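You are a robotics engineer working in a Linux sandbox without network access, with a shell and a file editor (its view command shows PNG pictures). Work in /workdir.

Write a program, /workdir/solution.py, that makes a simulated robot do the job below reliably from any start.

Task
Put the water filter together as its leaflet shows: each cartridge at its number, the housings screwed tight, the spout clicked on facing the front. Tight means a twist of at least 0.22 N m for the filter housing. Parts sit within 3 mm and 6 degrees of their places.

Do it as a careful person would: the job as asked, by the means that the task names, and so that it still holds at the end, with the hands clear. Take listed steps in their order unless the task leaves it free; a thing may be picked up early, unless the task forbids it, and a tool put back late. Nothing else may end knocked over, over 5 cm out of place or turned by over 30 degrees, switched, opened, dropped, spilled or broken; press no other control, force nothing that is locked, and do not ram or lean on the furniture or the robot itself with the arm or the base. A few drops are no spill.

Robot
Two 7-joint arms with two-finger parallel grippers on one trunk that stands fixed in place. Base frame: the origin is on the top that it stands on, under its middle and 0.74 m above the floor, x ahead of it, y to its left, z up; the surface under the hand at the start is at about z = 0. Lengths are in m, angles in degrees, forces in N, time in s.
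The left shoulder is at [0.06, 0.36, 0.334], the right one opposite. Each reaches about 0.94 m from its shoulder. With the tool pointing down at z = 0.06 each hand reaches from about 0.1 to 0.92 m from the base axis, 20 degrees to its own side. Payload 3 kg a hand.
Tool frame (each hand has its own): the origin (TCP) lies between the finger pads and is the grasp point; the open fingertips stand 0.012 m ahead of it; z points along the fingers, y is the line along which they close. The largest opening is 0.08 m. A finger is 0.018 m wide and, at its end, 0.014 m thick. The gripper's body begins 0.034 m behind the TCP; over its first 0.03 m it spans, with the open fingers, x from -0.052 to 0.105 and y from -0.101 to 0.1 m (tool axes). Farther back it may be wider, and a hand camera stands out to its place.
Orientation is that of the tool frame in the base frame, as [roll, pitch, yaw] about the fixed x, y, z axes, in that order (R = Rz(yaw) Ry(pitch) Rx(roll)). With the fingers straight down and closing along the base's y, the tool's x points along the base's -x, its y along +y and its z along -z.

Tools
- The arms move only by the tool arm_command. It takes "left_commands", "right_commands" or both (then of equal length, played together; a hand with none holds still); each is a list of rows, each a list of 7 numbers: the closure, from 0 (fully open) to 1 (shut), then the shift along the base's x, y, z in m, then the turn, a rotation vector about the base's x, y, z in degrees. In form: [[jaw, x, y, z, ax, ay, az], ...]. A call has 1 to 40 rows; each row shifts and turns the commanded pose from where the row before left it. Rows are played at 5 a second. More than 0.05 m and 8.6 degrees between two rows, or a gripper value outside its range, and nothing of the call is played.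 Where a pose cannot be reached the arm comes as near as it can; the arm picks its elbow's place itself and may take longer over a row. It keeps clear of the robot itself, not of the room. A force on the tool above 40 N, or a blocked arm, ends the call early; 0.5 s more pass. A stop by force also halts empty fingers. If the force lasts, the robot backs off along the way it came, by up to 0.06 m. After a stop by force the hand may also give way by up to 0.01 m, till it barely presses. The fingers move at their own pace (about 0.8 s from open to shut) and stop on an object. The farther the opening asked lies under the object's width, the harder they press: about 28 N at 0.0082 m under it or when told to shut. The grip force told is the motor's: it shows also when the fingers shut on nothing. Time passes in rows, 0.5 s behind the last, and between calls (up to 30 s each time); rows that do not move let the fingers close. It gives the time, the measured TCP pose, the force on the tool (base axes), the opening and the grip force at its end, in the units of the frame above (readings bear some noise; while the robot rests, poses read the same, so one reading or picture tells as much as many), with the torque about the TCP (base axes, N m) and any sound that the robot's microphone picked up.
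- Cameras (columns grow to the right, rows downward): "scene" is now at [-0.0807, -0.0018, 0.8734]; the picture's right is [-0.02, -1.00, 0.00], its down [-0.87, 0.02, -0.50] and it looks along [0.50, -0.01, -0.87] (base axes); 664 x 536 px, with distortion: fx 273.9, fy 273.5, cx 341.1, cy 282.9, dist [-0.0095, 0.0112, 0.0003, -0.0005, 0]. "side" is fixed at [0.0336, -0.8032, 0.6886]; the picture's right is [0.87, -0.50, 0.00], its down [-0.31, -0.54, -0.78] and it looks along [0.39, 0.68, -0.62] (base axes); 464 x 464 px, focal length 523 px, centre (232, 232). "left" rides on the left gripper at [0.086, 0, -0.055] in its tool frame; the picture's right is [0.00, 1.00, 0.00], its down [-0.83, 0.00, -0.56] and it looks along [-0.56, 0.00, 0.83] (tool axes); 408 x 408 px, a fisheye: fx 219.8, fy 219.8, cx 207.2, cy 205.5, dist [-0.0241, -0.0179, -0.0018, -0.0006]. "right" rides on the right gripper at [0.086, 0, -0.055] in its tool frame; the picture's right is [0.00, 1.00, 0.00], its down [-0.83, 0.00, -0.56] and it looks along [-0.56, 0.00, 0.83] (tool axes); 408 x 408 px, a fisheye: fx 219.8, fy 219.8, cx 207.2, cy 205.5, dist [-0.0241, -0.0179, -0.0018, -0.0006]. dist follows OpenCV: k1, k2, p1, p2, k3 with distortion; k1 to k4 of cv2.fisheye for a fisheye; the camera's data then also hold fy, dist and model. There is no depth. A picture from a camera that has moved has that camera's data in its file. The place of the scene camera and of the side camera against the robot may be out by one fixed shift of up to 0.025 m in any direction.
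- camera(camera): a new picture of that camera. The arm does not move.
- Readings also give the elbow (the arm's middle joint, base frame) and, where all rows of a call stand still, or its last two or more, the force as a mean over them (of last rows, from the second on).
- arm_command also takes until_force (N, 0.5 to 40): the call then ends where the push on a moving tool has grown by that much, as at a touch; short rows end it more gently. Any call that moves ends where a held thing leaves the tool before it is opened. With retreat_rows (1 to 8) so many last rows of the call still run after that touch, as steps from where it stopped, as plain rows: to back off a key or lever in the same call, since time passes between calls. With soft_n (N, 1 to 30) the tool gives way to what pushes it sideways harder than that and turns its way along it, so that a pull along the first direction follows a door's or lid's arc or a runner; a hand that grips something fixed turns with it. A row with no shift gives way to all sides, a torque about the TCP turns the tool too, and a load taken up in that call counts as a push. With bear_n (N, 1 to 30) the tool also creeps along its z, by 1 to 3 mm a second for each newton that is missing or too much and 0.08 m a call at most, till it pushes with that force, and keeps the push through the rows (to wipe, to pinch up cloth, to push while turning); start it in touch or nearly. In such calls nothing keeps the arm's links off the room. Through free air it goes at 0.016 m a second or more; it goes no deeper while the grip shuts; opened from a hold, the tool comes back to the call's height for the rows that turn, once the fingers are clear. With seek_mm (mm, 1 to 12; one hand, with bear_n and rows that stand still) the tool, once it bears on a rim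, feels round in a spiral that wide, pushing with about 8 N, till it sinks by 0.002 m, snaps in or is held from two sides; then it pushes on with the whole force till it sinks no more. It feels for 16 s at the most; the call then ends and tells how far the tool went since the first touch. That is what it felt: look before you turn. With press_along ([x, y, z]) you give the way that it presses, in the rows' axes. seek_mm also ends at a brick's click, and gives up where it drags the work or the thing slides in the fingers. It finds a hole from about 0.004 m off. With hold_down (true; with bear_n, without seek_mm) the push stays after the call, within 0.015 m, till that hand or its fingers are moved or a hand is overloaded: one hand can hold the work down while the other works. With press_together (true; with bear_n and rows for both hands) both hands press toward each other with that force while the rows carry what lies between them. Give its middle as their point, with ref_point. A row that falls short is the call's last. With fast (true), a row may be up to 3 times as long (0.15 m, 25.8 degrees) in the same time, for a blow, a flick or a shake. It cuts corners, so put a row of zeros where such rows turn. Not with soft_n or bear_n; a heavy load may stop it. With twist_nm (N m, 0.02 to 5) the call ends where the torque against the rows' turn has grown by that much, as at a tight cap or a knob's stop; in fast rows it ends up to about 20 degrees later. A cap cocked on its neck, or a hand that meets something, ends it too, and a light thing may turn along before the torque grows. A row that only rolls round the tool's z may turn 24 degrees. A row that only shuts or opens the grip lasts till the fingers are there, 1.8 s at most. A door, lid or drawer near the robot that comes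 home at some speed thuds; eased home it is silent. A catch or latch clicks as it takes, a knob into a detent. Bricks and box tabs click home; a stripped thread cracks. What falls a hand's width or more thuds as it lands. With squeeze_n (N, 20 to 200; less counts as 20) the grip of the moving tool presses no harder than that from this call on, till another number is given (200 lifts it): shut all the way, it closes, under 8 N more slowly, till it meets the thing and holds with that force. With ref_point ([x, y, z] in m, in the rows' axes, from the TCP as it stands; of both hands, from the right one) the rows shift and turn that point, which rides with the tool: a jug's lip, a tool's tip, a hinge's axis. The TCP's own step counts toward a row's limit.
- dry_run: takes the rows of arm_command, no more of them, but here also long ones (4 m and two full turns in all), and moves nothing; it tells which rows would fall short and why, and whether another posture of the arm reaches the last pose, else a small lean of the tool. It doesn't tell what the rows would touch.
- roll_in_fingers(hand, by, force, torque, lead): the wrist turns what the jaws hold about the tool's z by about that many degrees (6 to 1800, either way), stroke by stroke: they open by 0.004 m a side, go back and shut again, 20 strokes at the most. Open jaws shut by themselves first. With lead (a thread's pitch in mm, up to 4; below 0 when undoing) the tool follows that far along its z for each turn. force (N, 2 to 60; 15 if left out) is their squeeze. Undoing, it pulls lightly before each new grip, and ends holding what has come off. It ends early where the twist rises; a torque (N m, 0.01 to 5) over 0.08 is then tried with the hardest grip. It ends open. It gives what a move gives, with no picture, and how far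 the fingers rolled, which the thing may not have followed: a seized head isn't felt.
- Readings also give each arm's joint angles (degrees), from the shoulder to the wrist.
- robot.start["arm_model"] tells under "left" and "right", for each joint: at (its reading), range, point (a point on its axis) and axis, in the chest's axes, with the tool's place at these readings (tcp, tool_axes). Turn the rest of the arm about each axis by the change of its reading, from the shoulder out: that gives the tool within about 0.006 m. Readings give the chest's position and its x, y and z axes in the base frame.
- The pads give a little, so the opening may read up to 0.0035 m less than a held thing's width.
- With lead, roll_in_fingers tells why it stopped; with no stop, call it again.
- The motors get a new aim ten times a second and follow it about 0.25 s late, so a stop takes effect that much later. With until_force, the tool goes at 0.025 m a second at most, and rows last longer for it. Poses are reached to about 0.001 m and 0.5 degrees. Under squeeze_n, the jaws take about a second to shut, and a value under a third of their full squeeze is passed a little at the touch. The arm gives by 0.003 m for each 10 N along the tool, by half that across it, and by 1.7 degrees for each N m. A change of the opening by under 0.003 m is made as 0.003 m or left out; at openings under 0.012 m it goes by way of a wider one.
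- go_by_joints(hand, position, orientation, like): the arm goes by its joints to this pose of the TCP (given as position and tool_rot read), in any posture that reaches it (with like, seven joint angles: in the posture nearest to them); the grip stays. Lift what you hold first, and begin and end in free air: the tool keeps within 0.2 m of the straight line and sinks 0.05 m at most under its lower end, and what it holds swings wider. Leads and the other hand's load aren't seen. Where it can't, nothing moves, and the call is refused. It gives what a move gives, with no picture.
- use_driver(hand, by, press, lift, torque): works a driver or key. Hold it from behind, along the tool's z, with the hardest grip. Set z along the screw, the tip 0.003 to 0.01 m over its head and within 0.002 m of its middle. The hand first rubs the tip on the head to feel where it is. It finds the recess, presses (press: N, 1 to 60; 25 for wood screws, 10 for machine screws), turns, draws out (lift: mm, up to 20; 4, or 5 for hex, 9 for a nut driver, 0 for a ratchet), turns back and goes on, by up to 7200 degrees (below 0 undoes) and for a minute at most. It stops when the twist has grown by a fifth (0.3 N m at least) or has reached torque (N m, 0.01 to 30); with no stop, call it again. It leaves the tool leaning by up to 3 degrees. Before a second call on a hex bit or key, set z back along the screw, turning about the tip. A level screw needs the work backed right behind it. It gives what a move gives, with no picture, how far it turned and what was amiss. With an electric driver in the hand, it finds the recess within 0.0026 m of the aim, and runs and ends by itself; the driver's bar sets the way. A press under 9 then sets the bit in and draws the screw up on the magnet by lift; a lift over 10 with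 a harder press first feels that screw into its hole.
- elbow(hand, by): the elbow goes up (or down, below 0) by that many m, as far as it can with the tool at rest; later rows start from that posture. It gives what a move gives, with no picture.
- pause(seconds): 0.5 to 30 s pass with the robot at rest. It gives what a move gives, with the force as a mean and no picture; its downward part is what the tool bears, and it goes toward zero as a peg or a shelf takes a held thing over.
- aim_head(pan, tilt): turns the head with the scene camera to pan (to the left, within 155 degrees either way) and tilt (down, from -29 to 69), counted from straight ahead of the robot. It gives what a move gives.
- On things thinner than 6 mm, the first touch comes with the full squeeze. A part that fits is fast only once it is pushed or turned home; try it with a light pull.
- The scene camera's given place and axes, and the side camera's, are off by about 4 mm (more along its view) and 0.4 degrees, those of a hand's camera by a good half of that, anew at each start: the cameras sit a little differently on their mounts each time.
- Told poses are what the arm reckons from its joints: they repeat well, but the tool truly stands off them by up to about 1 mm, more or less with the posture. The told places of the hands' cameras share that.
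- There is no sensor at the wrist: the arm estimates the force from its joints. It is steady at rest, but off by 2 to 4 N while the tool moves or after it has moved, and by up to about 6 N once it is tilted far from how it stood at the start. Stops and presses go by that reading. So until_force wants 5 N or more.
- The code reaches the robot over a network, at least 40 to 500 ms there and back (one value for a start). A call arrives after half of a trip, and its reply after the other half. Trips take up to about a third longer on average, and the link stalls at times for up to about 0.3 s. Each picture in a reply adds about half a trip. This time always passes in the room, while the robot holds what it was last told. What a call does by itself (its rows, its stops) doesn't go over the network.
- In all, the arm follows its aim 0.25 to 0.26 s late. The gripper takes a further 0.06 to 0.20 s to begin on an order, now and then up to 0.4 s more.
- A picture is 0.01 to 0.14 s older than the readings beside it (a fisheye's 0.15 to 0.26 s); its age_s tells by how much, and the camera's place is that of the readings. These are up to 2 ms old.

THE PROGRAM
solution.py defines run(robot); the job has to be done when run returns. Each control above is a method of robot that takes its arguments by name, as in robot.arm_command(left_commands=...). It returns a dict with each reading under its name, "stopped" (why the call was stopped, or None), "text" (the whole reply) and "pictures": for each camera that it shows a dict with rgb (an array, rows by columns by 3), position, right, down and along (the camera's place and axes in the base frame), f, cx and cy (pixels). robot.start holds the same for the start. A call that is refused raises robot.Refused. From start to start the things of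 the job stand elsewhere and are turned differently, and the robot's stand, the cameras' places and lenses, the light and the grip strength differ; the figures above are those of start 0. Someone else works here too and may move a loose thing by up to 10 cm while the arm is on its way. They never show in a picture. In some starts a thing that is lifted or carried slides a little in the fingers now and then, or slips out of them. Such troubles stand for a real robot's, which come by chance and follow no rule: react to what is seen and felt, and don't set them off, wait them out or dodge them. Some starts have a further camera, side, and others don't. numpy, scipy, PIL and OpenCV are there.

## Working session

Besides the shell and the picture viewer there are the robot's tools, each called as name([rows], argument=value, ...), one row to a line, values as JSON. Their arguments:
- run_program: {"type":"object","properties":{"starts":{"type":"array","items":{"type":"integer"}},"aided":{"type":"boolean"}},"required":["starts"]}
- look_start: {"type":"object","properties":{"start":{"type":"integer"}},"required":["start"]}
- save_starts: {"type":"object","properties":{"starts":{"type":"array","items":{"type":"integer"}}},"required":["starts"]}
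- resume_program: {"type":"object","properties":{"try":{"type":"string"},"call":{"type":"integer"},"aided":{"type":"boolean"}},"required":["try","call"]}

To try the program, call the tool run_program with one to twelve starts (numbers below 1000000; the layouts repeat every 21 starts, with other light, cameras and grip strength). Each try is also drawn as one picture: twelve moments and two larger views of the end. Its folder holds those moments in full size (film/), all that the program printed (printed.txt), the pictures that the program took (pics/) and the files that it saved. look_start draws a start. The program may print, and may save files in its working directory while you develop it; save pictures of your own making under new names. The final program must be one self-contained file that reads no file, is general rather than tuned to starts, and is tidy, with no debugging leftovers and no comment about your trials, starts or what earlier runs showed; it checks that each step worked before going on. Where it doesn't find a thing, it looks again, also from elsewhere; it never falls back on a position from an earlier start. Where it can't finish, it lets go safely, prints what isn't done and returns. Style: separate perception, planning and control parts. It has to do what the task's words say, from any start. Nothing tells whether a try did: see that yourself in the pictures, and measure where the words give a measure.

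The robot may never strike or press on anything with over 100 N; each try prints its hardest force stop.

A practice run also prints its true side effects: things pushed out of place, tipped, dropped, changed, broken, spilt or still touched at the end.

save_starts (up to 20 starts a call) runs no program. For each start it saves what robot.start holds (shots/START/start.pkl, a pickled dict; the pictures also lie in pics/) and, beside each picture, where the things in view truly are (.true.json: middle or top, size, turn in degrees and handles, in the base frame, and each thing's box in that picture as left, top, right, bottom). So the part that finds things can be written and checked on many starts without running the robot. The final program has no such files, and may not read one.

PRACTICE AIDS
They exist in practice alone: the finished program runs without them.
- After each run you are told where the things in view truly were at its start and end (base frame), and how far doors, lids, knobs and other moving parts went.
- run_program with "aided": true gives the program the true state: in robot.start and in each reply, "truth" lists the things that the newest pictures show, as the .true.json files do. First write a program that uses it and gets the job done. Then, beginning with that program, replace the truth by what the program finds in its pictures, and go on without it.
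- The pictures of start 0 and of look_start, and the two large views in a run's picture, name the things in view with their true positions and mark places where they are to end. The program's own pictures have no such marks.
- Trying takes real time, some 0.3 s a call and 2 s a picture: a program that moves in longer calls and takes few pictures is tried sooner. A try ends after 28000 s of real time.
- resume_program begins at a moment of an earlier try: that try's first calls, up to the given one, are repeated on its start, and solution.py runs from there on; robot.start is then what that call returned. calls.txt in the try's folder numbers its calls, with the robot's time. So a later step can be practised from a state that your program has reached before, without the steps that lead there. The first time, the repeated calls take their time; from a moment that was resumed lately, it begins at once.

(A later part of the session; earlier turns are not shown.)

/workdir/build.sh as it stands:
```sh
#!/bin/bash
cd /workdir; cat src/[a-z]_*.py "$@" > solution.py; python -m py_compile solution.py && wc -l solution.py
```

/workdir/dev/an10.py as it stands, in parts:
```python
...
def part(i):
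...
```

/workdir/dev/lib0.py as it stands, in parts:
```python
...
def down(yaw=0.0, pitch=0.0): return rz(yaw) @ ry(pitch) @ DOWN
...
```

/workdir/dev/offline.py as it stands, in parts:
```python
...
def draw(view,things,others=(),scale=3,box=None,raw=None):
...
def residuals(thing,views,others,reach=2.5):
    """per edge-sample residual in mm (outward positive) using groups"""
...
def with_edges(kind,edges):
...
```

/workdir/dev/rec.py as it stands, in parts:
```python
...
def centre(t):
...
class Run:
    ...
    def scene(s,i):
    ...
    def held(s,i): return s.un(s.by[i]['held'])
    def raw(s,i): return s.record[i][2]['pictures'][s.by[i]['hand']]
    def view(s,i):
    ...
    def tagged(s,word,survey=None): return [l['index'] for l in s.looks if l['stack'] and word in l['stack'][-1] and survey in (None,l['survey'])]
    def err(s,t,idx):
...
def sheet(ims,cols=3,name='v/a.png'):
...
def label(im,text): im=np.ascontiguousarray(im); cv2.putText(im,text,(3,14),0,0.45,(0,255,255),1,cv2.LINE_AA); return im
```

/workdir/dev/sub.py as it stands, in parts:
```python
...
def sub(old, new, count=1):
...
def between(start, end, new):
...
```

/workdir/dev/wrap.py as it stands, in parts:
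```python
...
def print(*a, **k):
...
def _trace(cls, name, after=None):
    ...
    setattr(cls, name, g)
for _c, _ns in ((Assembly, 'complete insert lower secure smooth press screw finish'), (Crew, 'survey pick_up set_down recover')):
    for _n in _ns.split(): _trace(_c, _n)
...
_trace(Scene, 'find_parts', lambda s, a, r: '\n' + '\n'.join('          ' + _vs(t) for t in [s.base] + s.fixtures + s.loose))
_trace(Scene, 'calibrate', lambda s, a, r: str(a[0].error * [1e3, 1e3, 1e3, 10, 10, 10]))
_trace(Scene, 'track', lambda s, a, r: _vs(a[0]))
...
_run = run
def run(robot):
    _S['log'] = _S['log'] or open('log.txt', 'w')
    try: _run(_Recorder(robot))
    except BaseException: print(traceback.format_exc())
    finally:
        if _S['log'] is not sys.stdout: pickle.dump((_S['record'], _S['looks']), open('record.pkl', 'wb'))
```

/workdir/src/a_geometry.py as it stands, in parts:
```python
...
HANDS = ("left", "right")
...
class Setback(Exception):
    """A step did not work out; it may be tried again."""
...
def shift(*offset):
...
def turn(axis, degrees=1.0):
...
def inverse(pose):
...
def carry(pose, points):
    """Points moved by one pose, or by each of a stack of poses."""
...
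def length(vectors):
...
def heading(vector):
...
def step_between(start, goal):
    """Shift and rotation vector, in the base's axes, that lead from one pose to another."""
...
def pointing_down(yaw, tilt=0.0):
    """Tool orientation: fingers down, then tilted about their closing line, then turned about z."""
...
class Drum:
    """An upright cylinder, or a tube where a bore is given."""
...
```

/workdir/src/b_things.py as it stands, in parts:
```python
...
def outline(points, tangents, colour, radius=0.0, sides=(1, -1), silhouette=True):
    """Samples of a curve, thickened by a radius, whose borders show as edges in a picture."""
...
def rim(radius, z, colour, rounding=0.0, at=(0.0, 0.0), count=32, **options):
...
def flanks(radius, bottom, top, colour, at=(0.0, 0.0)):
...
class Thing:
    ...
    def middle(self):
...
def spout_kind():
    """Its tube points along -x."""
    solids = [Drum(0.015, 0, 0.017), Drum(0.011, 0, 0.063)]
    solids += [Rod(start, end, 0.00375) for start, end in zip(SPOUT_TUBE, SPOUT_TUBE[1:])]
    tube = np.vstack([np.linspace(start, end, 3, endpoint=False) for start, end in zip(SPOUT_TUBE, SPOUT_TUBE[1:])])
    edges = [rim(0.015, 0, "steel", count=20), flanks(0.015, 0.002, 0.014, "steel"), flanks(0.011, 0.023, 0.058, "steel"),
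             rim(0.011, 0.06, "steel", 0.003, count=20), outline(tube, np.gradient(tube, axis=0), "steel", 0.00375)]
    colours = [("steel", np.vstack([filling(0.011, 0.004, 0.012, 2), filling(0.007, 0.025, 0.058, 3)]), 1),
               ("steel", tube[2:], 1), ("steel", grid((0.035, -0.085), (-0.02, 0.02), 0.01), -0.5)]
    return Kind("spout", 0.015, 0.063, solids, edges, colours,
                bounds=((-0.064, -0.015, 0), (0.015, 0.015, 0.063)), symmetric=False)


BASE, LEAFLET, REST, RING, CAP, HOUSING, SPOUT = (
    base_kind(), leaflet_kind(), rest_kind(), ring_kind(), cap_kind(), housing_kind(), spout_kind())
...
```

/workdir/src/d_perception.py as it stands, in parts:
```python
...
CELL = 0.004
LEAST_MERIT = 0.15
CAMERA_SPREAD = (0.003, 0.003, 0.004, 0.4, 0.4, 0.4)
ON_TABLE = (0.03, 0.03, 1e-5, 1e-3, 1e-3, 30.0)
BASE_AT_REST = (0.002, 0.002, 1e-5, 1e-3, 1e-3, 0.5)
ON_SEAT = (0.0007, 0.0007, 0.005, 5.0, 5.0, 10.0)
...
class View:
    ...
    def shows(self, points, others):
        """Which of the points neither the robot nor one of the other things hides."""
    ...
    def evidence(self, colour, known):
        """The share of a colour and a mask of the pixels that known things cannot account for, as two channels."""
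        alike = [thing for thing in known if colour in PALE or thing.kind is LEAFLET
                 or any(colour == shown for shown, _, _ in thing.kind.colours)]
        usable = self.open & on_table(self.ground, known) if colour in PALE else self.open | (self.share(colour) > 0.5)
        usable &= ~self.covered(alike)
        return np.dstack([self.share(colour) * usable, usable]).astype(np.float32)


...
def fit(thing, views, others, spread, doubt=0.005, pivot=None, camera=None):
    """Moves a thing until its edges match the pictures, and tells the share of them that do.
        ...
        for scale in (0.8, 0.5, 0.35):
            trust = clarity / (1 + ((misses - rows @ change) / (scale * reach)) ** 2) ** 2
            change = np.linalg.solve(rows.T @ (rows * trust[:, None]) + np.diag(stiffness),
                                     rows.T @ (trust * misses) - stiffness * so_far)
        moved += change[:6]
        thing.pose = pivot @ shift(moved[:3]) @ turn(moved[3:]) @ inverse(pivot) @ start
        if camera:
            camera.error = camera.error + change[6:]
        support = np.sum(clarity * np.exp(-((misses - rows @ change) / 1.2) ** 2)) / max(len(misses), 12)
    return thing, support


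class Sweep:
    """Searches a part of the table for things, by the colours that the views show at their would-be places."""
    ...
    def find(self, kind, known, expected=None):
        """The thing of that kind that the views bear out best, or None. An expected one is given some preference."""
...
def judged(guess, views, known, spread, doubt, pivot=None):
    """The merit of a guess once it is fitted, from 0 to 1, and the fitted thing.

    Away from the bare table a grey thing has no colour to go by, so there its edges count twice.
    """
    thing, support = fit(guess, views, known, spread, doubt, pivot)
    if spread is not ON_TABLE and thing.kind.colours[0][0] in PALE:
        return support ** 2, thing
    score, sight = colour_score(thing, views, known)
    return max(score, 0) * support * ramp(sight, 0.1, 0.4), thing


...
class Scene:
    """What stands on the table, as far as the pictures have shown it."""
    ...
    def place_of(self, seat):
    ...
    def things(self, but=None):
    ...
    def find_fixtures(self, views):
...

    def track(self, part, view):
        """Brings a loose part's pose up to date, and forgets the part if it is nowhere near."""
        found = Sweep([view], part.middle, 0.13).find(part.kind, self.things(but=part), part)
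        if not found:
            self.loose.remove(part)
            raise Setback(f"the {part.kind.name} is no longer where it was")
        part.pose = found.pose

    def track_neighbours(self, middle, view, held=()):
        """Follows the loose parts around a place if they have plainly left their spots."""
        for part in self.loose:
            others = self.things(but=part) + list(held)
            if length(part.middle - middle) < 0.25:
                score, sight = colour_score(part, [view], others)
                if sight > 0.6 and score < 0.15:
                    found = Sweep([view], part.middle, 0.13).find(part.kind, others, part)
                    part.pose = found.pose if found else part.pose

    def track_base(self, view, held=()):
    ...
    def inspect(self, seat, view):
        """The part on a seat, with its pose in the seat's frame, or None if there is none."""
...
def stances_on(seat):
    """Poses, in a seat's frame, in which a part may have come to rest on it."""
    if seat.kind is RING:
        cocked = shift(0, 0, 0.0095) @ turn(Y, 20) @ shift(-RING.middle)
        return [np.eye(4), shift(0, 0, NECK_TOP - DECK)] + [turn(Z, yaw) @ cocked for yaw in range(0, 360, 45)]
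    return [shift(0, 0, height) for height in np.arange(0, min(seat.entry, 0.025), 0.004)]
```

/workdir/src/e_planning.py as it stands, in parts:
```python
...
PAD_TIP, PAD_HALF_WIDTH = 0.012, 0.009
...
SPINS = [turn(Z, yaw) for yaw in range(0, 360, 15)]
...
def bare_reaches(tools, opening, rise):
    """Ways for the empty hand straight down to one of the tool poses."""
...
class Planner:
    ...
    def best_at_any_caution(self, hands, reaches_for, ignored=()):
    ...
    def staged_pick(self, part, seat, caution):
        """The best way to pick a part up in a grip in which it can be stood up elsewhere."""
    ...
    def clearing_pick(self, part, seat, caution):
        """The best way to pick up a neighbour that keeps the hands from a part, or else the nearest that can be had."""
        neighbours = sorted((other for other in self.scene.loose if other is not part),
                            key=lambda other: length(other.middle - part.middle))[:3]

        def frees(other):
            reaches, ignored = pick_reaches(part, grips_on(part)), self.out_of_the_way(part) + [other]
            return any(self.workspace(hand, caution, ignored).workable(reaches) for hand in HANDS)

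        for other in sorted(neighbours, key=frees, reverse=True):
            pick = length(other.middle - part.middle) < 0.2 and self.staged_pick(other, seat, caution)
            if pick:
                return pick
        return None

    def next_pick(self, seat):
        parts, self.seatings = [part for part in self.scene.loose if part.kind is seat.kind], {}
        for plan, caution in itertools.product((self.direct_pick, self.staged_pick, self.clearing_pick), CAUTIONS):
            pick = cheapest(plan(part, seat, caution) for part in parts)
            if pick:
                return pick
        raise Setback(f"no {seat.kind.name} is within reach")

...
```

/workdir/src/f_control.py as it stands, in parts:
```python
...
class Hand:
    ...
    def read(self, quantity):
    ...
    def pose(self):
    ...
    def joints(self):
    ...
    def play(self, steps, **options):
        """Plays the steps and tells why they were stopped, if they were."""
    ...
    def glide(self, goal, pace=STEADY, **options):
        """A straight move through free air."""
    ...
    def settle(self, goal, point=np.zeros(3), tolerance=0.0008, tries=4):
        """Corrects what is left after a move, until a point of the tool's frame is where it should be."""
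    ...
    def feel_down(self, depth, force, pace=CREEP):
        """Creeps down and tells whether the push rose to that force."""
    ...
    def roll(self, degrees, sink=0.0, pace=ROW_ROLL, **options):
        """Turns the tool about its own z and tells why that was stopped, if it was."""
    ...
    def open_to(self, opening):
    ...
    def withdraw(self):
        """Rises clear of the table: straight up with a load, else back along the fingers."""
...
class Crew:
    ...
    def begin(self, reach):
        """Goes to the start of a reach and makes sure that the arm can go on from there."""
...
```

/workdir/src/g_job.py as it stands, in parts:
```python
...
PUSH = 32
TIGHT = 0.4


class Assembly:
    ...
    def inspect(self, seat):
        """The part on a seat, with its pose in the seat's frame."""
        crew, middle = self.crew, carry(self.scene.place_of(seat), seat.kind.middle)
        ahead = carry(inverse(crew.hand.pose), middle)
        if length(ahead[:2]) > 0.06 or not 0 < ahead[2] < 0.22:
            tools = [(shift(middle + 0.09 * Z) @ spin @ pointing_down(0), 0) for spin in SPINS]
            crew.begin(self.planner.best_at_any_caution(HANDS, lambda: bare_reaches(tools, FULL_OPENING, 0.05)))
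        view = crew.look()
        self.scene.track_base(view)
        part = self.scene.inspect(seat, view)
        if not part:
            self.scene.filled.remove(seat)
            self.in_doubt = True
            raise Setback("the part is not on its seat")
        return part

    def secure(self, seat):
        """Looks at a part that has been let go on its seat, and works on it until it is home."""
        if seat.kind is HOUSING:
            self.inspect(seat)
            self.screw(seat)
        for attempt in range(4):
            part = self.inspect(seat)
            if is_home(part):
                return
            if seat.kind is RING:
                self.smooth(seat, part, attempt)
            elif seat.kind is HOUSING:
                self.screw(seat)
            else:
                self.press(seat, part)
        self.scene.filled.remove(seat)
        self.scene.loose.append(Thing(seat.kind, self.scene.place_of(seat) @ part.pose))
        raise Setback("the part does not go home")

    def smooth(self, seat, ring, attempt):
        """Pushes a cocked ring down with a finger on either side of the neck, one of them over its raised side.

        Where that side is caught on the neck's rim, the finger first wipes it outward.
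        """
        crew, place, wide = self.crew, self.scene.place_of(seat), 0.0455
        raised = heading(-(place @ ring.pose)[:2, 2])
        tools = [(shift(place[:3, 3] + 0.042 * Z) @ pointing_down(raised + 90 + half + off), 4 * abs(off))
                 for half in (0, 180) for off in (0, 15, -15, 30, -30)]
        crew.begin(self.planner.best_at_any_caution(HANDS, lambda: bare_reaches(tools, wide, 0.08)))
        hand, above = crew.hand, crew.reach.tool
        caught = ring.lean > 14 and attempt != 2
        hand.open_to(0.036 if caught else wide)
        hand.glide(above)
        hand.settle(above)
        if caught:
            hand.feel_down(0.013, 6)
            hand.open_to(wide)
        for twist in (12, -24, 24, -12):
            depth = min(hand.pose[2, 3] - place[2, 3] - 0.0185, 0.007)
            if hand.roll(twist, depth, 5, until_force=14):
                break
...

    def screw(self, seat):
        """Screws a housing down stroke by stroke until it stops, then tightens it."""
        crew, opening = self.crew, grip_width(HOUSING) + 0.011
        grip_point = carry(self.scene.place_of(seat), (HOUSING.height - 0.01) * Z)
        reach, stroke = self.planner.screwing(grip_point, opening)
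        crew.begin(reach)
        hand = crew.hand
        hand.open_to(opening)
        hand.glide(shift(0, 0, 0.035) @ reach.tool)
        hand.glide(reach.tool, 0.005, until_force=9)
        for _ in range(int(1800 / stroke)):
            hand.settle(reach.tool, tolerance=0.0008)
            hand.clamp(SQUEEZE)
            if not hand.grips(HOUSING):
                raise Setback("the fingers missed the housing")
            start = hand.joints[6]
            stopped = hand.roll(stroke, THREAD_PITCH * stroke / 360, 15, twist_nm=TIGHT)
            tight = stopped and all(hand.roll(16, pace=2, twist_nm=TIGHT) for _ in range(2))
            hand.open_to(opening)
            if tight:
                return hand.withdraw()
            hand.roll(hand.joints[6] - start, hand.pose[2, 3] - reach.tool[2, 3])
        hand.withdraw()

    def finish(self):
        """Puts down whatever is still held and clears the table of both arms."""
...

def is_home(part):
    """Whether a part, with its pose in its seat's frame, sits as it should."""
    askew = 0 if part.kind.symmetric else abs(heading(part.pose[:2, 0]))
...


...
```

View /workdir/v/a.png

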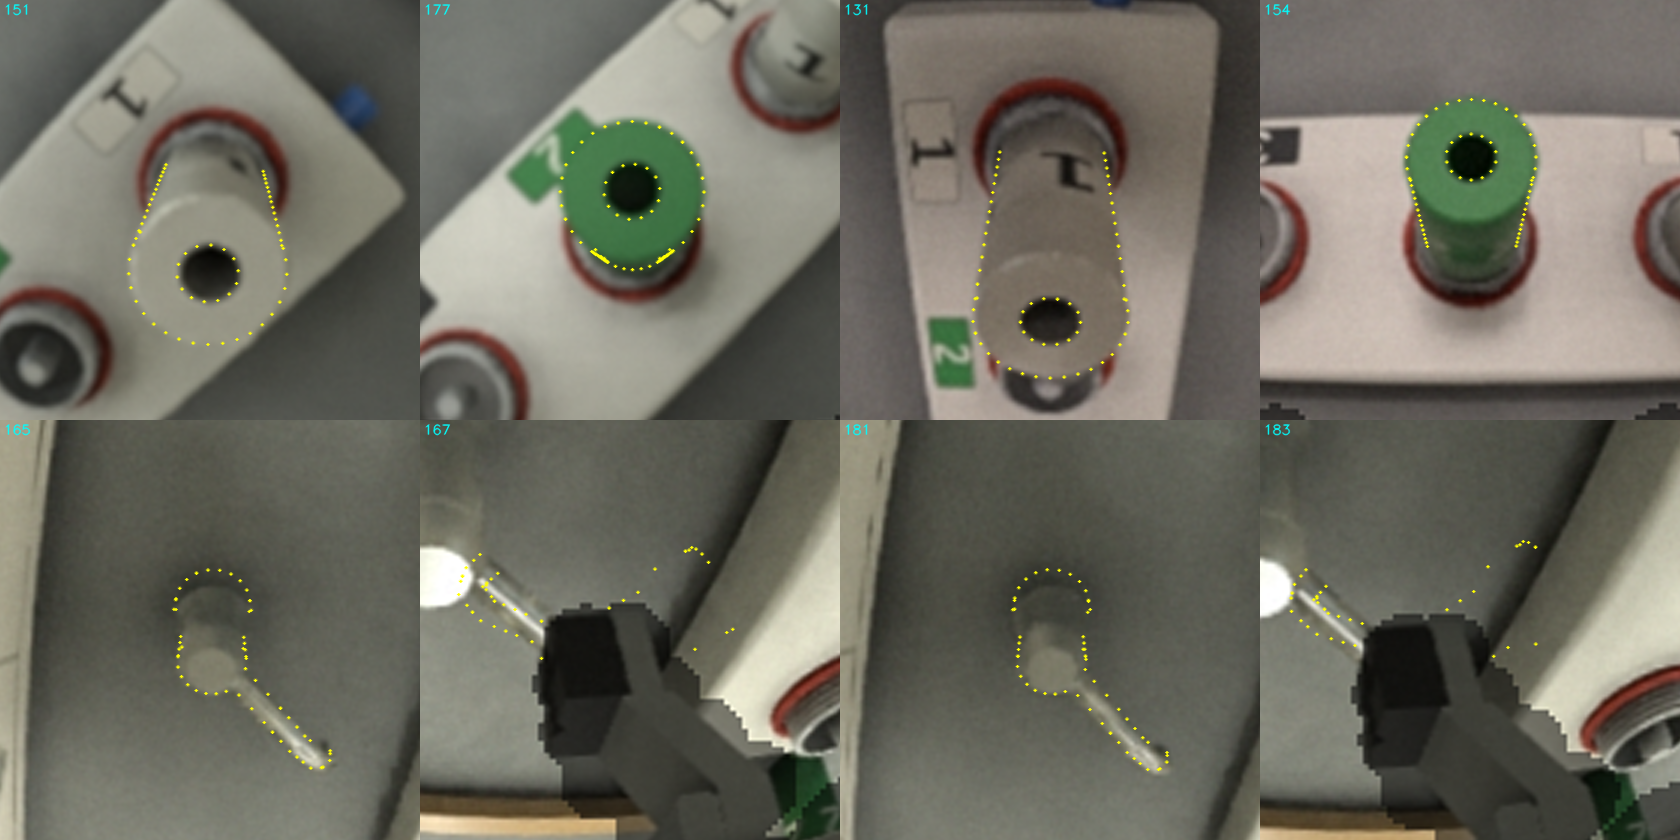

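```bash
cd /workdir && awk '$1>=131 && $1<=167' runs/023_start0/log.txt | grep -E "until_force|1 x \[0. 0. 0. 0. 0. 0.\]|inspect" | sed -E 's/ +/ /g; s/STOP.*/STOP/' | cut -c1-170; echo; awk '$1>=89 && $1<=113' runs/023_start1/log.txt | grep -E "until_force|1 x \[0. 0. 0. 0. 0. 0.\]|inspect|go_" | sed -E 's/ +/ /g; s/STOP.*/STOP/' | cut -c1-170
cat > /tmp/t.py <<'EOF'
exec(open('/workdir/dev/rec.py').read())
np.set_printoptions(precision=1)
ims=[]
R=Run('runs/023_start0')
for i in R.tagged('secure ring 2')[:3]:
    v=R.view(i); sc=R.scene(i); s=sc.filled[-1]; sc.track_base(v); p=sc.inspect(s,v); t=Thing(RING,sc.place_of(s)@p.pose)
    print(i,'raised',heading(-t.pose[:2,2]),'cam',heading(v.pose[:3,3]-t.middle),R.err(t,i)[1])
    ims.append(label(draw(v,[t],sc.things(but=s),6,(t.middle,42),R.raw(i)['rgb']),str(i)))
sheet(ims,3)
EOF
OPENBLAS_NUM_THREADS=1 timeout 300 python /tmp/t.py
```

```text
 131.4 = inspect off [-1.2 -0.1 9.3] ring at [367.9 -77.8 49.8] lean 18.0 | err [-1.1 0.2 -0.2] true tilt 19 (0.2s)
 134.5 . #87 arm l 1 x [0. 0. 0. 0. 0. 0.] -> [369.2 -77.7 160.4] [180. -0.1 75. ] F [-0.5 -0.6 0.4] Mz 0.0 gap 36.0 0.2 
 138.4 . #89 arm l 7 x [ 0. 0. -13. 0. 0. 0.] {'until_force': 6} -> [369.3 -77.7 72.7] [180. -0.1 75. ] F [-0.1 -0.6 0.2] Mz -0.08 gap 36.0 0.0 STOP
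 139.5 . #90 arm l 1 x [0. 0. 0. 0. 0. 0.] -> [369.4 -77.7 72.7] [180. -0.1 74.5] F [ 0. -0.8 0.4] Mz -0.03 gap 45.1 0.1 
 141.1 . #91 arm l 3 x [ 0. 0. -7. 0. 0. -12.] {'until_force': 14} -> [370.9 -76.4 71.7] [179.6 -0.2 64.5] F [-0.2 0.1 0.6] Mz -0.09 gap 45.1 0.0 STOP
 142.7 = inspect off [-0.8 0.2 9.7] ring at [368.2 -77.6 50.2] lean 15.8 | err [-0.8 0.4 0.2] true tilt 17 (0.2s)
 145.8 . #96 arm l 1 x [0. 0. 0. 0. 0. 0.] -> [369.3 -77.3 160.4] [-180. 0. 77.2] F [0.7 0.3 0.5] Mz -0.09 gap 37.4 0.1 
 151.0 . #99 arm l 7 x [ 0. 0. -13. 0. 0. 0.] {'until_force': 6} -> [370.1 -78.3 71.7] [179.9 -0.1 77.7] F [-0.3 -0.3 0.4] Mz -0.11 gap 37.4 0.1 STOP
 152.1 . #100 arm l 1 x [0. 0. 0. 0. 0. 0.] -> [370.1 -78.3 71.8] [-180. 0. 77.7] F [-0.1 -0.2 0.4] Mz -0.12 gap 45.4 0.1 
 153.5 . #101 arm l 3 x [ 0. 0. -7. -0. 0. -12.] {'until_force': 14} -> [369.4 -78.2 71. ] [179.7 -0.2 69.8] F [-0.9 0.1 0.5] Mz -0.04 gap 45.4 0.1 STOP
 155.1 = inspect off [-0.7 -0.4 8.8] ring at [368. -78.3 49.3] lean 11.6 | err [-1. -0.3 -0.7] true tilt 16 (0.2s)
 160.5 . #107 arm l 3 x [ 0. 0. -7. -0. -0. -12.] {'until_force': 14} -> [369.3 -77.4 73.4] [179.8 0. 76.8] F [-0.1 0.8 0.9] Mz 0.04 gap 45.4 0.1 
 162.2 . #108 arm l 5 x [ 0. 0. -7. -0.1 0. 24. ] {'until_force': 14} -> [369.9 -78.8 69.1] [179.8 0.2 100.4] F [ 0.8 -1.2 3.5] Mz -0.09 gap 45.6 0.1 
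 163.8 . #109 arm l 5 x [ 0. 0. -7. 0.1 -0.1 -24. ] {'until_force': 14} -> [369.2 -77.6 59.4] [179.8 0.1 76.7] F [-0.2 -0.2 0.4] Mz -0.07 gap 45.4 0.0 
 165.1 . #110 arm l 3 x [ 0. 0. -2.9 -0. 0. 12. ] {'until_force': 14} -> [369.1 -78. 56.7] [179.9 0.1 88.7] F [0. 0.2 0.2] Mz -0.05 gap 45.4 0.0 
 166.8 = inspect off [-0. -0.3 2. ] ring at [369. -77.6 42.5] lean 0.3 | err [-1. 1.4 1.5] true tilt 0 (0.2s)

 89.3 = inspect off [ 0.3 -0.6 7.5] ring at [320.6 211.3 48.1] lean 20.5 | err [ 0.6 0.3 -1.9] true tilt 21 (0.2s)
 91.4 . #52 go_ l -> [422.3 230. 270.8] [-178.7 -13.1 -156.6] F [0.4 0.7 1.4] Mz -0.07 gap 10.0 0.1 
 93.1 . #53 go_ l -> [459.9 420.4 359.8] [ 179.9 -21.9 -179.9] F [-0.8 -0.1 1.5] Mz -0.22 gap 10.0 0.0 
 95.7 . #54 go_ r -> [ 531. -117. 259.5] [174.4 -13.6 -92.9] F [-1.3 -1.2 -2.9] Mz 0.05 gap 79.9 0.1 
 97.7 . #55 go_ r -> [319.7 211.1 159.8] [-179.9 -0.2 -7. ] F [ 0.9 1.1 -1. ] Mz -0.07 gap 79.9 0.1 
 99.7 . #57 arm r 1 x [0. 0. 0. 0. 0. 0.] -> [319.8 212.1 159.7] [-179.9 -0.1 -7.1] F [-0.5 0.4 -0.7] Mz 0.01 gap 35.9 0.0 
 103.6 . #59 arm r 7 x [ 0. 0. -13. 0. 0. 0.] {'until_force': 6} -> [320.8 212.6 72.9] [-179.9 -0.1 -7. ] F [ 1.8 0.6 -0.2] Mz 0.22 gap 35.9 0.0 STOP
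 104.6 . #60 arm r 1 x [0. 0. 0. 0. 0. 0.] -> [321.1 211.7 73.2] [-179.9 -0.1 -7. ] F [ 1.6 -0.9 -1.6] Mz 0.15 gap 45.9 0.1 
 105.8 . #61 arm r 3 x [ 0. 0. -7. 0. 0. -12.] {'until_force': 14} -> [320.8 213.5 67. ] [-179.9 0.2 -19.5] F [0.2 2.8 1.7] Mz 0.21 gap 46.2 1.6 
 107.4 . #62 arm r 5 x [ 0. 0. -7. 0.1 -0.1 24. ] {'until_force': 14} -> [320.6 213.3 60. ] [-179.9 0.2 4.8] F [ 1.2 5.3 -0.1] Mz 0.03 gap 46.7 3.1 
 109.0 . #63 arm r 5 x [ 0. 0. -3.5 -0.1 0. -24. ] {'until_force': 14} -> [322.4 212.5 57.7] [179.8 0. -19.3] F [ 1.4 -1.3 4.9] Mz 0.03 gap 47.0 3.8 
 110.8 . #64 arm r 3 x [ 0. 0. -1.2 0. 0. 12. ] {'until_force': 14} -> [321.6 213.1 56.8] [179.8 0.1 -7.5] F [3. 2.8 4.5] Mz 0.2 gap 45.1 0.1 
 112.4 = inspect off [0.3 0.8 0.3] ring at [320.4 212.4 40.8] lean 2.2 | err [ 0.4 -0.6 -0.2] true tilt 0 (0.2s)
84 raised -15.131328820853751 cam 75.89809562243953 {'name': 'sealing ring', 'centre': [0.369, -0.078, 0.05], 'size': [0.052, 0.052, 0.005], 'yaw': -166.0, 'tilt': 19, 'foot_top_z': [0.037, 0.064]}
93 raised -12.650525952617263 cam 64.73899226093639 {'name': 'sealing ring', 'centre': [0.369, -0.078, 0.05], 'size': [0.052, 0.052, 0.005], 'yaw': -166.0, 'tilt': 17, 'foot_top_z': [0.038, 0.062]}
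103 raised -1.342859526229306 cam 69.35265454483876 {'name': 'sealing ring', 'centre': [0.369, -0.078, 0.05], 'size': [0.052, 0.052, 0.005], 'yaw': -166.0, 'tilt': 16, 'foot_top_z': [0.039, 0.06]}
```

View /workdir/v/a.png

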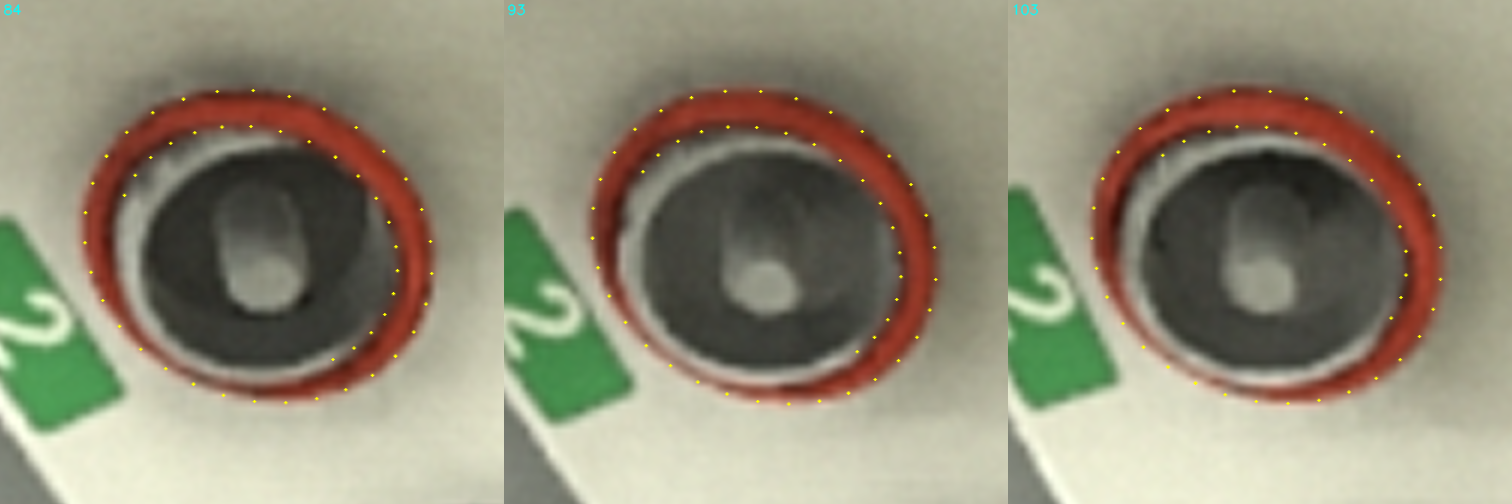

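```bash
cd /workdir && cat > /tmp/p.py <<'EOF'
exec(open('/workdir/dev/sub.py').read())
sub('''                 or any(colour == shown for shown, _, _ in thing.kind.colours)]''','''                 or thing.kind is not BASE and any(colour == shown for shown, _, _ in thing.kind.colours)]''')
sub("/ max(len(misses), 12)","/ max(len(misses), 24)")
between('    def track(self, part, view):','    def track_neighbours','''    def track(self, part, view):
        """Brings a loose part's pose up to date, and forgets the part if it is nowhere near."""
        others = self.things(but=part)
        merit, found = judged(part, [view], others, AT_REST, 0.004)
        if merit < SURE_MERIT:
            found = Sweep([view], part.middle, 0.13).find(part.kind, others, part)
        if not found:
            self.loose.remove(part)
            raise Setback(f"the {part.kind.name} is no longer where it was")
        part.pose = found.pose

''')
sub("LEAST_MERIT = 0.15","LEAST_MERIT, SURE_MERIT = 0.15, 0.25")
sub('''BASE_AT_REST = (''','''AT_REST = (0.005, 0.005, 1e-5, 1e-3, 1e-3, 10.0)
BASE_AT_REST = (''')
sub('''    Away from the bare table a grey thing has no colour to go by, so there its edges count twice.''','''    Colour helps to search the table for a grey thing but says little from close by; there its edges count twice.''')
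sub('''    return [shift(0, 0, height) for height in np.arange(0, min(seat.entry, 0.025), 0.004)]''','''    return [shift(0, 0, height) @ turn(Z, yaw) for height in (0, 0.006, 0.012) for yaw in (0, 8, -8)]''')
between('''        for other in sorted(neighbours, key=frees, reverse=True):''','''    def next_pick''','''        close = [other for other in neighbours if length(other.middle - part.middle) < 0.11]
        picks = (self.staged_pick(other, seat, caution) for other in [*filter(frees, neighbours), *close])
        return next(filter(None, picks), None)

''')
sub('''or else the nearest that can be had."""''','''or else one that stands close to it."""''')
sub('''        parts, self.seatings = [part for part in self.scene.loose if part.kind is seat.kind], {}
''','''        """The best way to get a part for a seat; one that sits badly on that seat has to be the one."""
        parts, self.seatings = [part for part in self.scene.loose if part.kind is seat.kind], {}
        parts = [part for part in parts if length((part.middle - self.scene.place_of(seat)[:3, 3])[:2]) < 0.03] or parts
''')
between('    def secure(self, seat):','    def screw(self, seat):','''    def secure(self, seat):
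        """Checks a part that has been let go on its seat, and works on it until it is home; else it has to come off."""
        misfit = {RING: self.flatten, HOUSING: self.tighten, SPOUT: self.click_on}.get(seat.kind, self.press)(seat)
        if misfit is not None:
            self.scene.filled.remove(seat)
            self.scene.loose.append(Thing(seat.kind, self.scene.place_of(seat) @ misfit))
            raise Setback("the part does not go home")

    def give_up(self, seat):
        self.scene.filled.remove(seat)
        self.in_doubt = True
        raise Setback("the part is not on its seat")

    def flatten(self, seat):
        for attempt in range(7):
            ring = self.inspect(seat)
            if ring.lean < 4.5 and ring.middle[2] < RING.middle[2] + 0.0035:
                return None
            self.smooth(seat, ring, wipe=ring.lean > 14 and attempt % 3 < 2)
        return self.inspect(seat).pose

    def smooth(self, seat, ring, wipe):
        """Pushes a cocked ring down with a finger on either side of the neck, one of them over its raised side.

        Where that side is caught on the neck's rim, the finger first wipes it outward.
        """
        crew, place, wide = self.crew, self.scene.place_of(seat), 0.0455
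        raised = heading(-(place @ ring.pose)[:2, 2])
        tools = [(shift(place[:3, 3] + 0.042 * Z) @ pointing_down(raised + 90 + half + off), 4 * abs(off))
                 for half in (0, 180) for off in (0, 15, -15, 30, -30)]
        crew.begin(self.planner.best_at_any_caution(HANDS, lambda: bare_reaches(tools, wide, 0.08)))
        hand, above = crew.hand, crew.reach.tool
        hand.open_to(0.036 if wipe else wide)
        hand.glide(above)
        hand.settle(above)
        if wipe:
            hand.feel_down(0.013, 6)
            hand.play([np.r_[-0.001 * Z, 0, 0, 0]])
            hand.open_to(wide)
        for stroke in range(8):
            depth = hand.pose[2, 3] - place[2, 3] - 0.0185
            if depth < 0.0015:
                break
            twist = step_between(hand.pose, above @ turn(Z, 12 * (-1) ** stroke))[3:] @ hand.pose[:3, 2]
            hand.roll(twist, min(depth, 0.006), 5, until_force=14)
        hand.withdraw()

    def gauge(self, seat, push):
        """By how much a part stands too high, felt with the shut fingertips; a high one is first pushed down."""
        crew, top = self.crew, carry(self.scene.place_of(seat), seat.kind.height * Z)
        hover = min(seat.entry, 0.016) + 0.004
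        tools = [(shift(top + hover * Z) @ spin @ pointing_down(0) @ shift(0, 0, -PAD_TIP), 0) for spin in SPINS]
        reach = self.planner.best_at_any_caution(HANDS, lambda: bare_reaches(tools, 0.0, 0.03))
        crew.begin(reach)
        hand = crew.hand
        hand.open_to(0.0)
        hand.glide(reach.tool, 0.005, until_force=9)
        touched = hand.feel_down(hover + 0.005, 7)
        if touched and (push or hand.pose[2, 3] - PAD_TIP - top[2] > HEIGHT_TOLERANCE):
            hand.feel_down(0.03, 38)
        excess = hand.pose[2, 3] - PAD_TIP - top[2]
        hand.withdraw()
        if not touched or excess < -0.0035:
            self.give_up(seat)
        return excess

    def press(self, seat):
        excess = self.gauge(seat, push=False)
        return shift(0, 0, excess) if excess > HEIGHT_TOLERANCE else None

    def click_on(self, seat):
        excess = self.gauge(seat, push=True)
        askew = heading(self.inspect(seat).pose[:2, 0])
        return shift(0, 0, excess) @ turn(Z, askew) if excess > HEIGHT_TOLERANCE or abs(askew) > 4.5 else None

    def tighten(self, seat):
        for _ in range(3):
            tight = self.screw(seat)
            excess = self.gauge(seat, push=False)
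            if tight and excess < HEIGHT_TOLERANCE:
                return None
        return shift(0, 0, excess)

''')
sub('''            self.scene.filled.remove(seat)
            self.in_doubt = True
            raise Setback("the part is not on its seat")
        return part
''','''            self.give_up(seat)
        return part
''')
sub('''            if tight:
                return hand.withdraw()
''','''            if tight:
                break
''')
sub('''            hand.roll(hand.joints[6] - start, hand.pose[2, 3] - reach.tool[2, 3])
        hand.withdraw()
''','''            hand.roll(hand.joints[6] - start, hand.pose[2, 3] - reach.tool[2, 3])
        hand.withdraw()
        return tight
''')
between('def is_home(part):','def run(robot)','')
sub("TIGHT = 0.4\n","TIGHT = 0.4\nHEIGHT_TOLERANCE = 0.0018\n")
s=open('/workdir/dev/wrap.py').read()
s=s.replace("'complete insert lower secure smooth press screw finish'","'complete insert lower secure smooth screw finish'")
s=s.replace("_trace(Scene, 'calibrate'","_trace(Assembly, 'gauge', lambda s, a, r: '%.1f' % (r * 1e3))\n_trace(Scene, 'calibrate'")
open('/workdir/dev/wrap.py','w').write(s)
EOF
python /tmp/p.py; cat > /tmp/t.py <<'EOF'
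exec(open('/workdir/dev/rec.py').read())
np.set_printoptions(precision=1)
for n in (0,1,5):
    R=Run('runs/023_start%d'%n)
    for i in R.tagged('pick_up')[:14]:
        v=R.view(i); sc=R.scene(i); tool=R.by[i]['tool']
        if R.held(i): continue
        p=min(sc.loose,key=lambda t:length(carry(inverse(tool),t.middle)[:2])); m,f=judged(p,[v],sc.things(but=p),AT_REST,0.004)
        if p.kind is not RING or n==1: print(n,i,p.kind.name,'%.2f'%m,R.err(f,i)[0])
EOF
OPENBLAS_NUM_THREADS=1 timeout 300 python /tmp/t.py; ./build.sh dev/wrap.py
```

```text
0 165 spout 0.30 [ 1.2 -1.7  0.5]
0 167 spout 0.07 [ 1.5 -1.9  0.5]
0 181 spout 0.21 [ 1.  -1.7  0.5]
0 183 spout 0.10 [-0.8 -2.2  0.5]
0 189 housing 0.57 [ 0.3 -0.9 -0. ]
1 29 ring 0.84 [ 0.1 -0.2 -0.5]
1 31 ring 0.55 [ 1.5 -1.3 -0.5]
1 72 ring 0.85 [ 0.2  0.  -0.5]
1 74 ring 0.63 [-0.6 -0.6 -0.5]
1 107 ring 0.87 [ 0.1 -0.4 -0.5]
1 109 ring 0.67 [ 0.5 -0.4 -0.5]
1 131 cartridge 1 0.59 [ 0.7 -0.9 -0.5]
1 133 cartridge 1 0.46 [ 0.3 -0.6 -0.5]
1 154 cartridge 2 0.54 [ 1.2 -0.5 -0.5]
1 156 cartridge 2 0.77 [ 1.4 -0.2 -0.5]
5 110 cartridge 1 0.68 [ 0.2  0.3 -0.5]
5 112 cartridge 1 0.41 [ 0.  -0.1 -0.5]
5 134 cartridge 2 0.50 [ 1.4 -0.7 -0.5]
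5 136 cartridge 2 0.74 [ 1.2 -0.4 -0.5]
2015 solution.py
```

```bash
cd /workdir && cat > /tmp/t.py <<'EOF'
exec(open('/workdir/dev/rec.py').read())
np.set_printoptions(precision=2)
R=Run('runs/023_start0'); ims=[]; im2=[]
for i in (165,167,183):
    v=R.view(i); sc=R.scene(i); p=[t for t in sc.loose if t.kind is SPOUT][0]
    x=R.err(p,i)[1]; T=turn(Z,x['yaw']+90); t=Thing(SPOUT,shift(np.array(x['centre'])*(1,1,0))@T@shift(0.0245,0,0))
    raw=np.clip((v.rgb-0.5)*200,0,255).astype(np.uint8)
    ims.append(draw(v,[],[],4,(t.middle,70),raw)); im2.append(draw(v,[t],sc.things(but=p),4,(t.middle,70),raw))
    r=residuals(t,[v],sc.things(but=p)); print(len(r),'clarity',r[:,1].mean(),np.percentile(r[:,1],[25,50,75]),'abs px',np.percentile(np.abs(r[:,2]),[25,50,75]))
sheet(ims+im2,3)
EOF
OPENBLAS_NUM_THREADS=1 timeout 300 python /tmp/t.py
```

```text
58 clarity 0.7886380532014934 [0.68 1.   1.  ] abs px [0.38 0.73 1.52]
41 clarity 0.5528002148296782 [0.33 0.55 0.81] abs px [0.31 0.82 2.03]
39 clarity 0.5084429879741962 [0.2  0.49 0.88] abs px [0.22 0.8  2.44]
```

View /workdir/v/a.png

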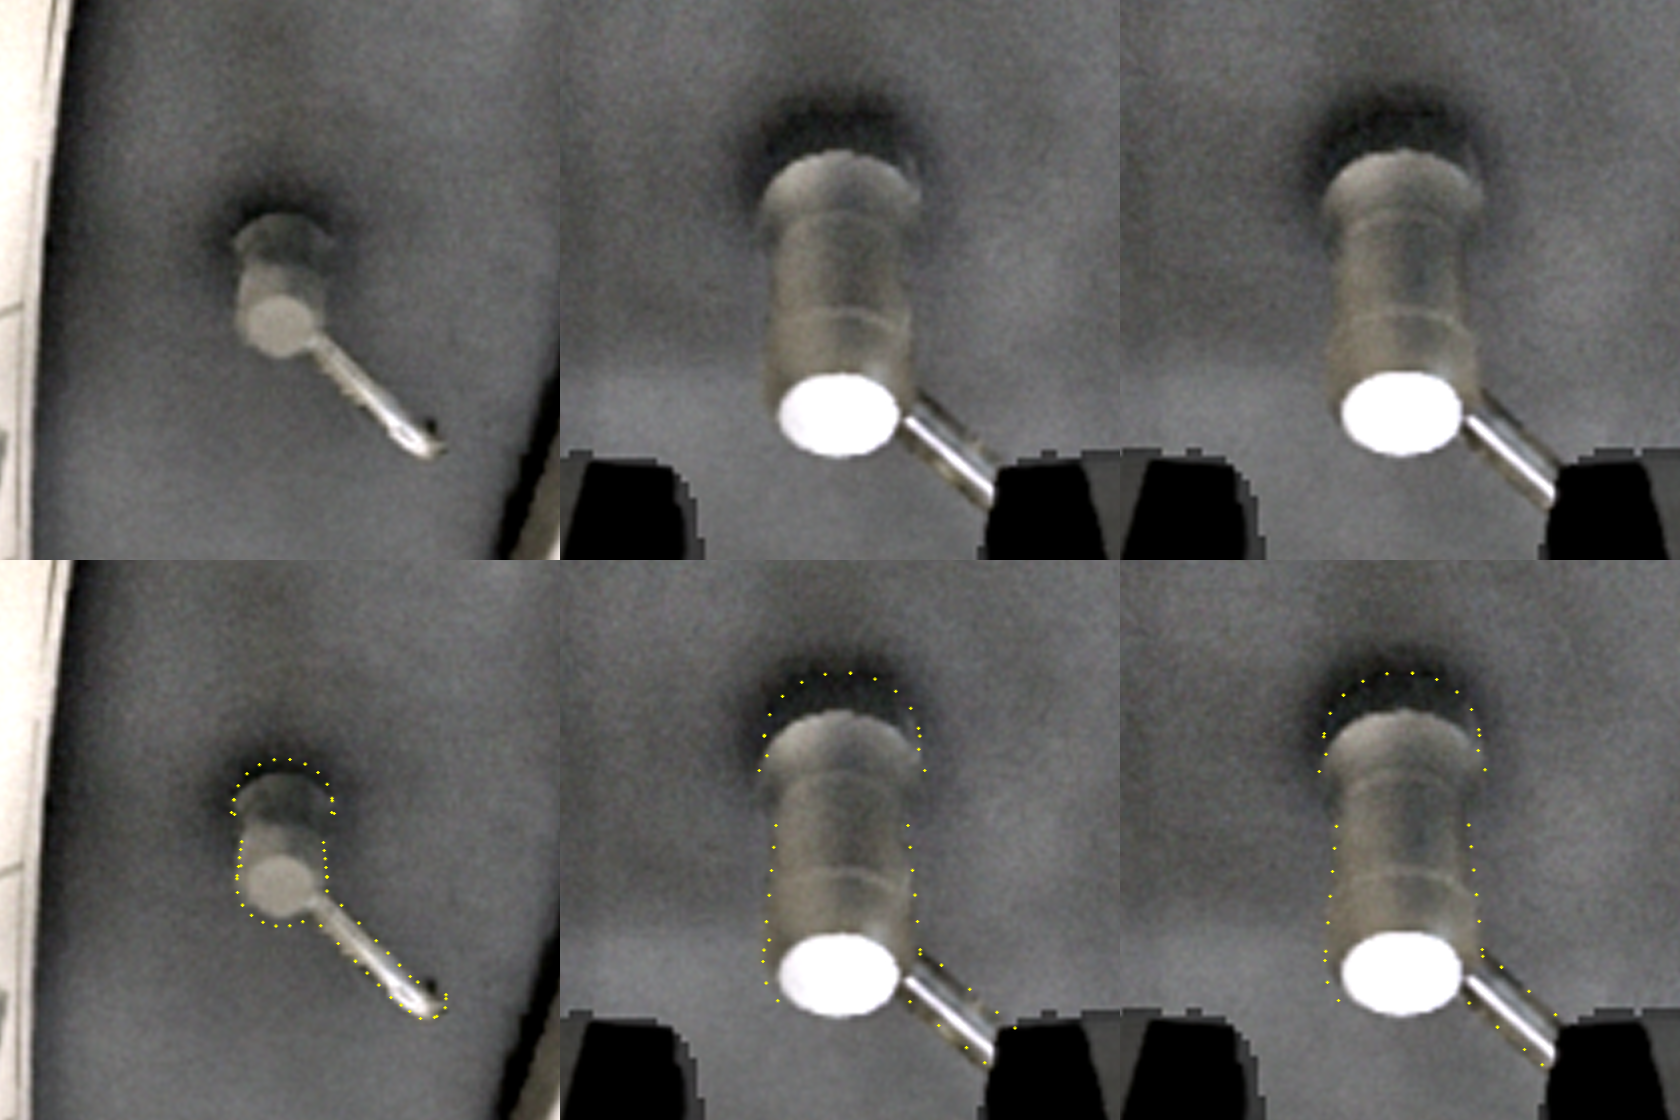

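```bash
cd /workdir && cat > /tmp/p.py <<'EOF'
exec(open('/workdir/dev/sub.py').read())
between('''    either_way = ~tones.any(1)''','''    before, here, after, offsets''','''    changes = (colours[:, :-2] - colours[:, 2:]) / (0.4 + 0.6 * colours[:, 1:-1].mean(-1, keepdims=True))
    changes = cv2.GaussianBlur(changes, (5, 1), 1.0)
    either_way = np.hypot(changes.mean(-1), 1.5 * (changes[..., 0] - changes[..., 2]))
    falls = np.where(tones.any(1)[:, None], np.einsum("nkc,nc->nk", changes, tones), either_way)
''')
EOF
python /tmp/p.py; cat > /tmp/t.py <<'EOF'
exec(open('/workdir/dev/rec.py').read())
np.set_printoptions(precision=2)
R=Run('runs/023_start0'); V=[R.view(i) for i in (165,167,181,183)]
sc=R.scene(165); p=[t for t in sc.loose if t.kind is SPOUT][0]; oth=sc.things(but=p)
x=R.err(p,165)[1]; t=Thing(SPOUT,shift(np.array(x['centre'])*(1,1,0))@turn(Z,x['yaw']+90)@shift(0.0245,0,0))
t,s=fit(t,V,oth,AT_REST,0.002); print(s,R.err(t,165)[0],heading(t.pose[:2,0]))
def score(edges):
    r=residuals(Thing(with_edges(SPOUT,edges),t.pose),V,oth,2.0); return (r[:,1]*np.exp(-(r[:,2]/0.8)**2)).sum()/max(len(r),10) if len(r) else 0
for name,rs,zs in (('top',np.arange(7.5,10.6,0.5),np.arange(61,66.1,1)),('collar',np.arange(13.5,16.1,0.5),np.arange(10,20.1,1))):
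    print(name,'z',zs)
    for r in rs: print(r,np.array([score(rim(r/1e3,z/1e3,'steel',count=20,sides=(1,),silhouette=False)) for z in zs]))
for z0,z1 in ((2,12),(20,38),(42,58)):
    rs=np.arange(8.5,12.6,0.5) if z0>5 else np.arange(13,16.6,.5)
    print(z0,z1,rs,np.array([score(flanks(r/1e3,z0/1e3,z1/1e3,'steel')) for r in rs]))
EOF
OPENBLAS_NUM_THREADS=1 timeout 300 python /tmp/t.py
```

```text
0.43281216377365406 [ 0.45 -0.52  0.5 ] -36.423181342966316
top z [61. 62. 63. 64. 65. 66.]
7.5 [0.37 0.41 0.48 0.38 0.29 0.22]
8.0 [0.33 0.66 0.66 0.44 0.3  0.18]
8.5 [0.29 0.53 0.5  0.35 0.29 0.23]
9.0 [0.29 0.28 0.25 0.25 0.22 0.23]
9.5 [0.29 0.13 0.12 0.19 0.14 0.15]
10.0 [0.22 0.11 0.09 0.13 0.13 0.12]
10.5 [0.16 0.11 0.08 0.08 0.19 0.14]
collar z [10. 11. 12. 13. 14. 15. 16. 17. 18. 19. 20.]
13.5 [0.42 0.48 0.45 0.41 0.27 0.18 0.15 0.14 0.13 0.11 0.11]
14.0 [0.29 0.35 0.4  0.5  0.5  0.36 0.26 0.21 0.18 0.15 0.13]
14.5 [0.19 0.25 0.28 0.36 0.5  0.54 0.42 0.32 0.25 0.2  0.17]
15.0 [0.15 0.16 0.17 0.19 0.26 0.4  0.48 0.4  0.32 0.28 0.25]
15.5 [0.14 0.12 0.1  0.09 0.12 0.18 0.3  0.39 0.34 0.31 0.28]
16.0 [0.15 0.12 0.09 0.07 0.08 0.09 0.11 0.22 0.3  0.27 0.25]
2 12 [13.  13.5 14.  14.5 15.  15.5 16.  16.5] [0.   0.   0.   0.36 0.3  0.15 0.05 0.05]
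20 38 [ 8.5  9.   9.5 10.  10.5 11.  11.5 12.  12.5] [0.   0.   0.   0.   0.2  0.25 0.23 0.11 0.05]
42 58 [ 8.5  9.   9.5 10.  10.5 11.  11.5 12.  12.5] [0.   0.   0.   0.   0.45 0.48 0.29 0.11 0.03]
```

```bash
cd /workdir && cat > /tmp/p.py <<'EOF'
exec(open('/workdir/dev/sub.py').read())
sub("solids = [Drum(0.015, 0, 0.017), Drum(0.011, 0, 0.063)]","solids = [Drum(0.0147, 0, 0.015), Drum(0.0108, 0, 0.063)]")
between('''    edges = [rim(0.015, 0, "steel", count=20)''','''    colours = [("steel"''','''    edges = [rim(0.0147, 0, "steel", count=14), flanks(0.0147, 0.002, 0.012, "steel"), flanks(0.0108, 0.03, 0.058, "steel"),
             outline(tube, np.gradient(tube, axis=0), "steel", 0.00375)]
    edges += [rim(radius, z, "steel", count=18, sides=(1,), silhouette=False) for radius, z in ((0.0145, 0.0147), (0.0082, 0.0628))]
''')
EOF
python /tmp/p.py; cat > /tmp/t.py <<'EOF'
exec(open('/workdir/dev/rec.py').read())
np.set_printoptions(precision=1)
R=Run('runs/023_start0')
for i in (165,167,181,183):
    v=R.view(i); sc=R.scene(i); p=[t for t in sc.loose if t.kind is SPOUT][0]; m,f=judged(p,[v],sc.things(but=p),AT_REST,0.004); print(i,'%.2f'%m,R.err(f,i)[0],heading(f.pose[:2,0]))
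ims=[]
for n in (1,2,12):
    R=Run('runs/022_start%d'%n); idx=R.tagged('survey',1); V=[R.view(i) for i in idx]; sc=Scene(); sc.base=R.scene(idx[-1]).base; sc.find_fixtures(V)
    t=Sweep(V).find(SPOUT,sc.things()); e,x=R.err(t,idx); print(n,e,x)
    V.sort(key=lambda v:length(v.pose[:3,3]-t.middle)+ (not v.shows(t.middle[None],[])[0]))
    ims+=[draw(v,[t],sc.things(),5,(centre(t),42),np.clip((v.rgb-0.4)*150,0,255).astype(np.uint8)) for v in V[:4]]
sheet(ims,4)
EOF
OPENBLAS_NUM_THREADS=1 timeout 300 python /tmp/t.py
```

```text
165 0.36 [ 0.5 -0.5  0.5] -36.093612858592834
167 0.34 [ 0.  -1.5  0.5] -33.857518292586256
181 0.34 [ 0.1 -0.2  0.5] -36.16123204712586
183 0.32 [-0.2 -2.1  0.5] -33.48936817616283
1 [-4.2  5.   2.8] {'name': 'filter spout', 'centre': [0.452, 0.036, 0.01], 'size': [0.03, 0.079, 0.063], 'yaw': -83.0, 'tilt': 95, 'foot_top_z': [-0.013, 0.033]}
2 [-1.2  0.9  2.8] {'name': 'filter spout', 'centre': [0.409, -0.036, 0.01], 'size': [0.03, 0.079, 0.063], 'yaw': 145.0, 'tilt': 95, 'foot_top_z': [-0.013, 0.033]}
12 [ 0.3 -0.1  2.8] {'name': 'filter spout', 'centre': [0.445, -0.072, 0.01], 'size': [0.03, 0.079, 0.063], 'yaw': 1.0, 'tilt': 95, 'foot_top_z': [-0.013, 0.033]}
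```

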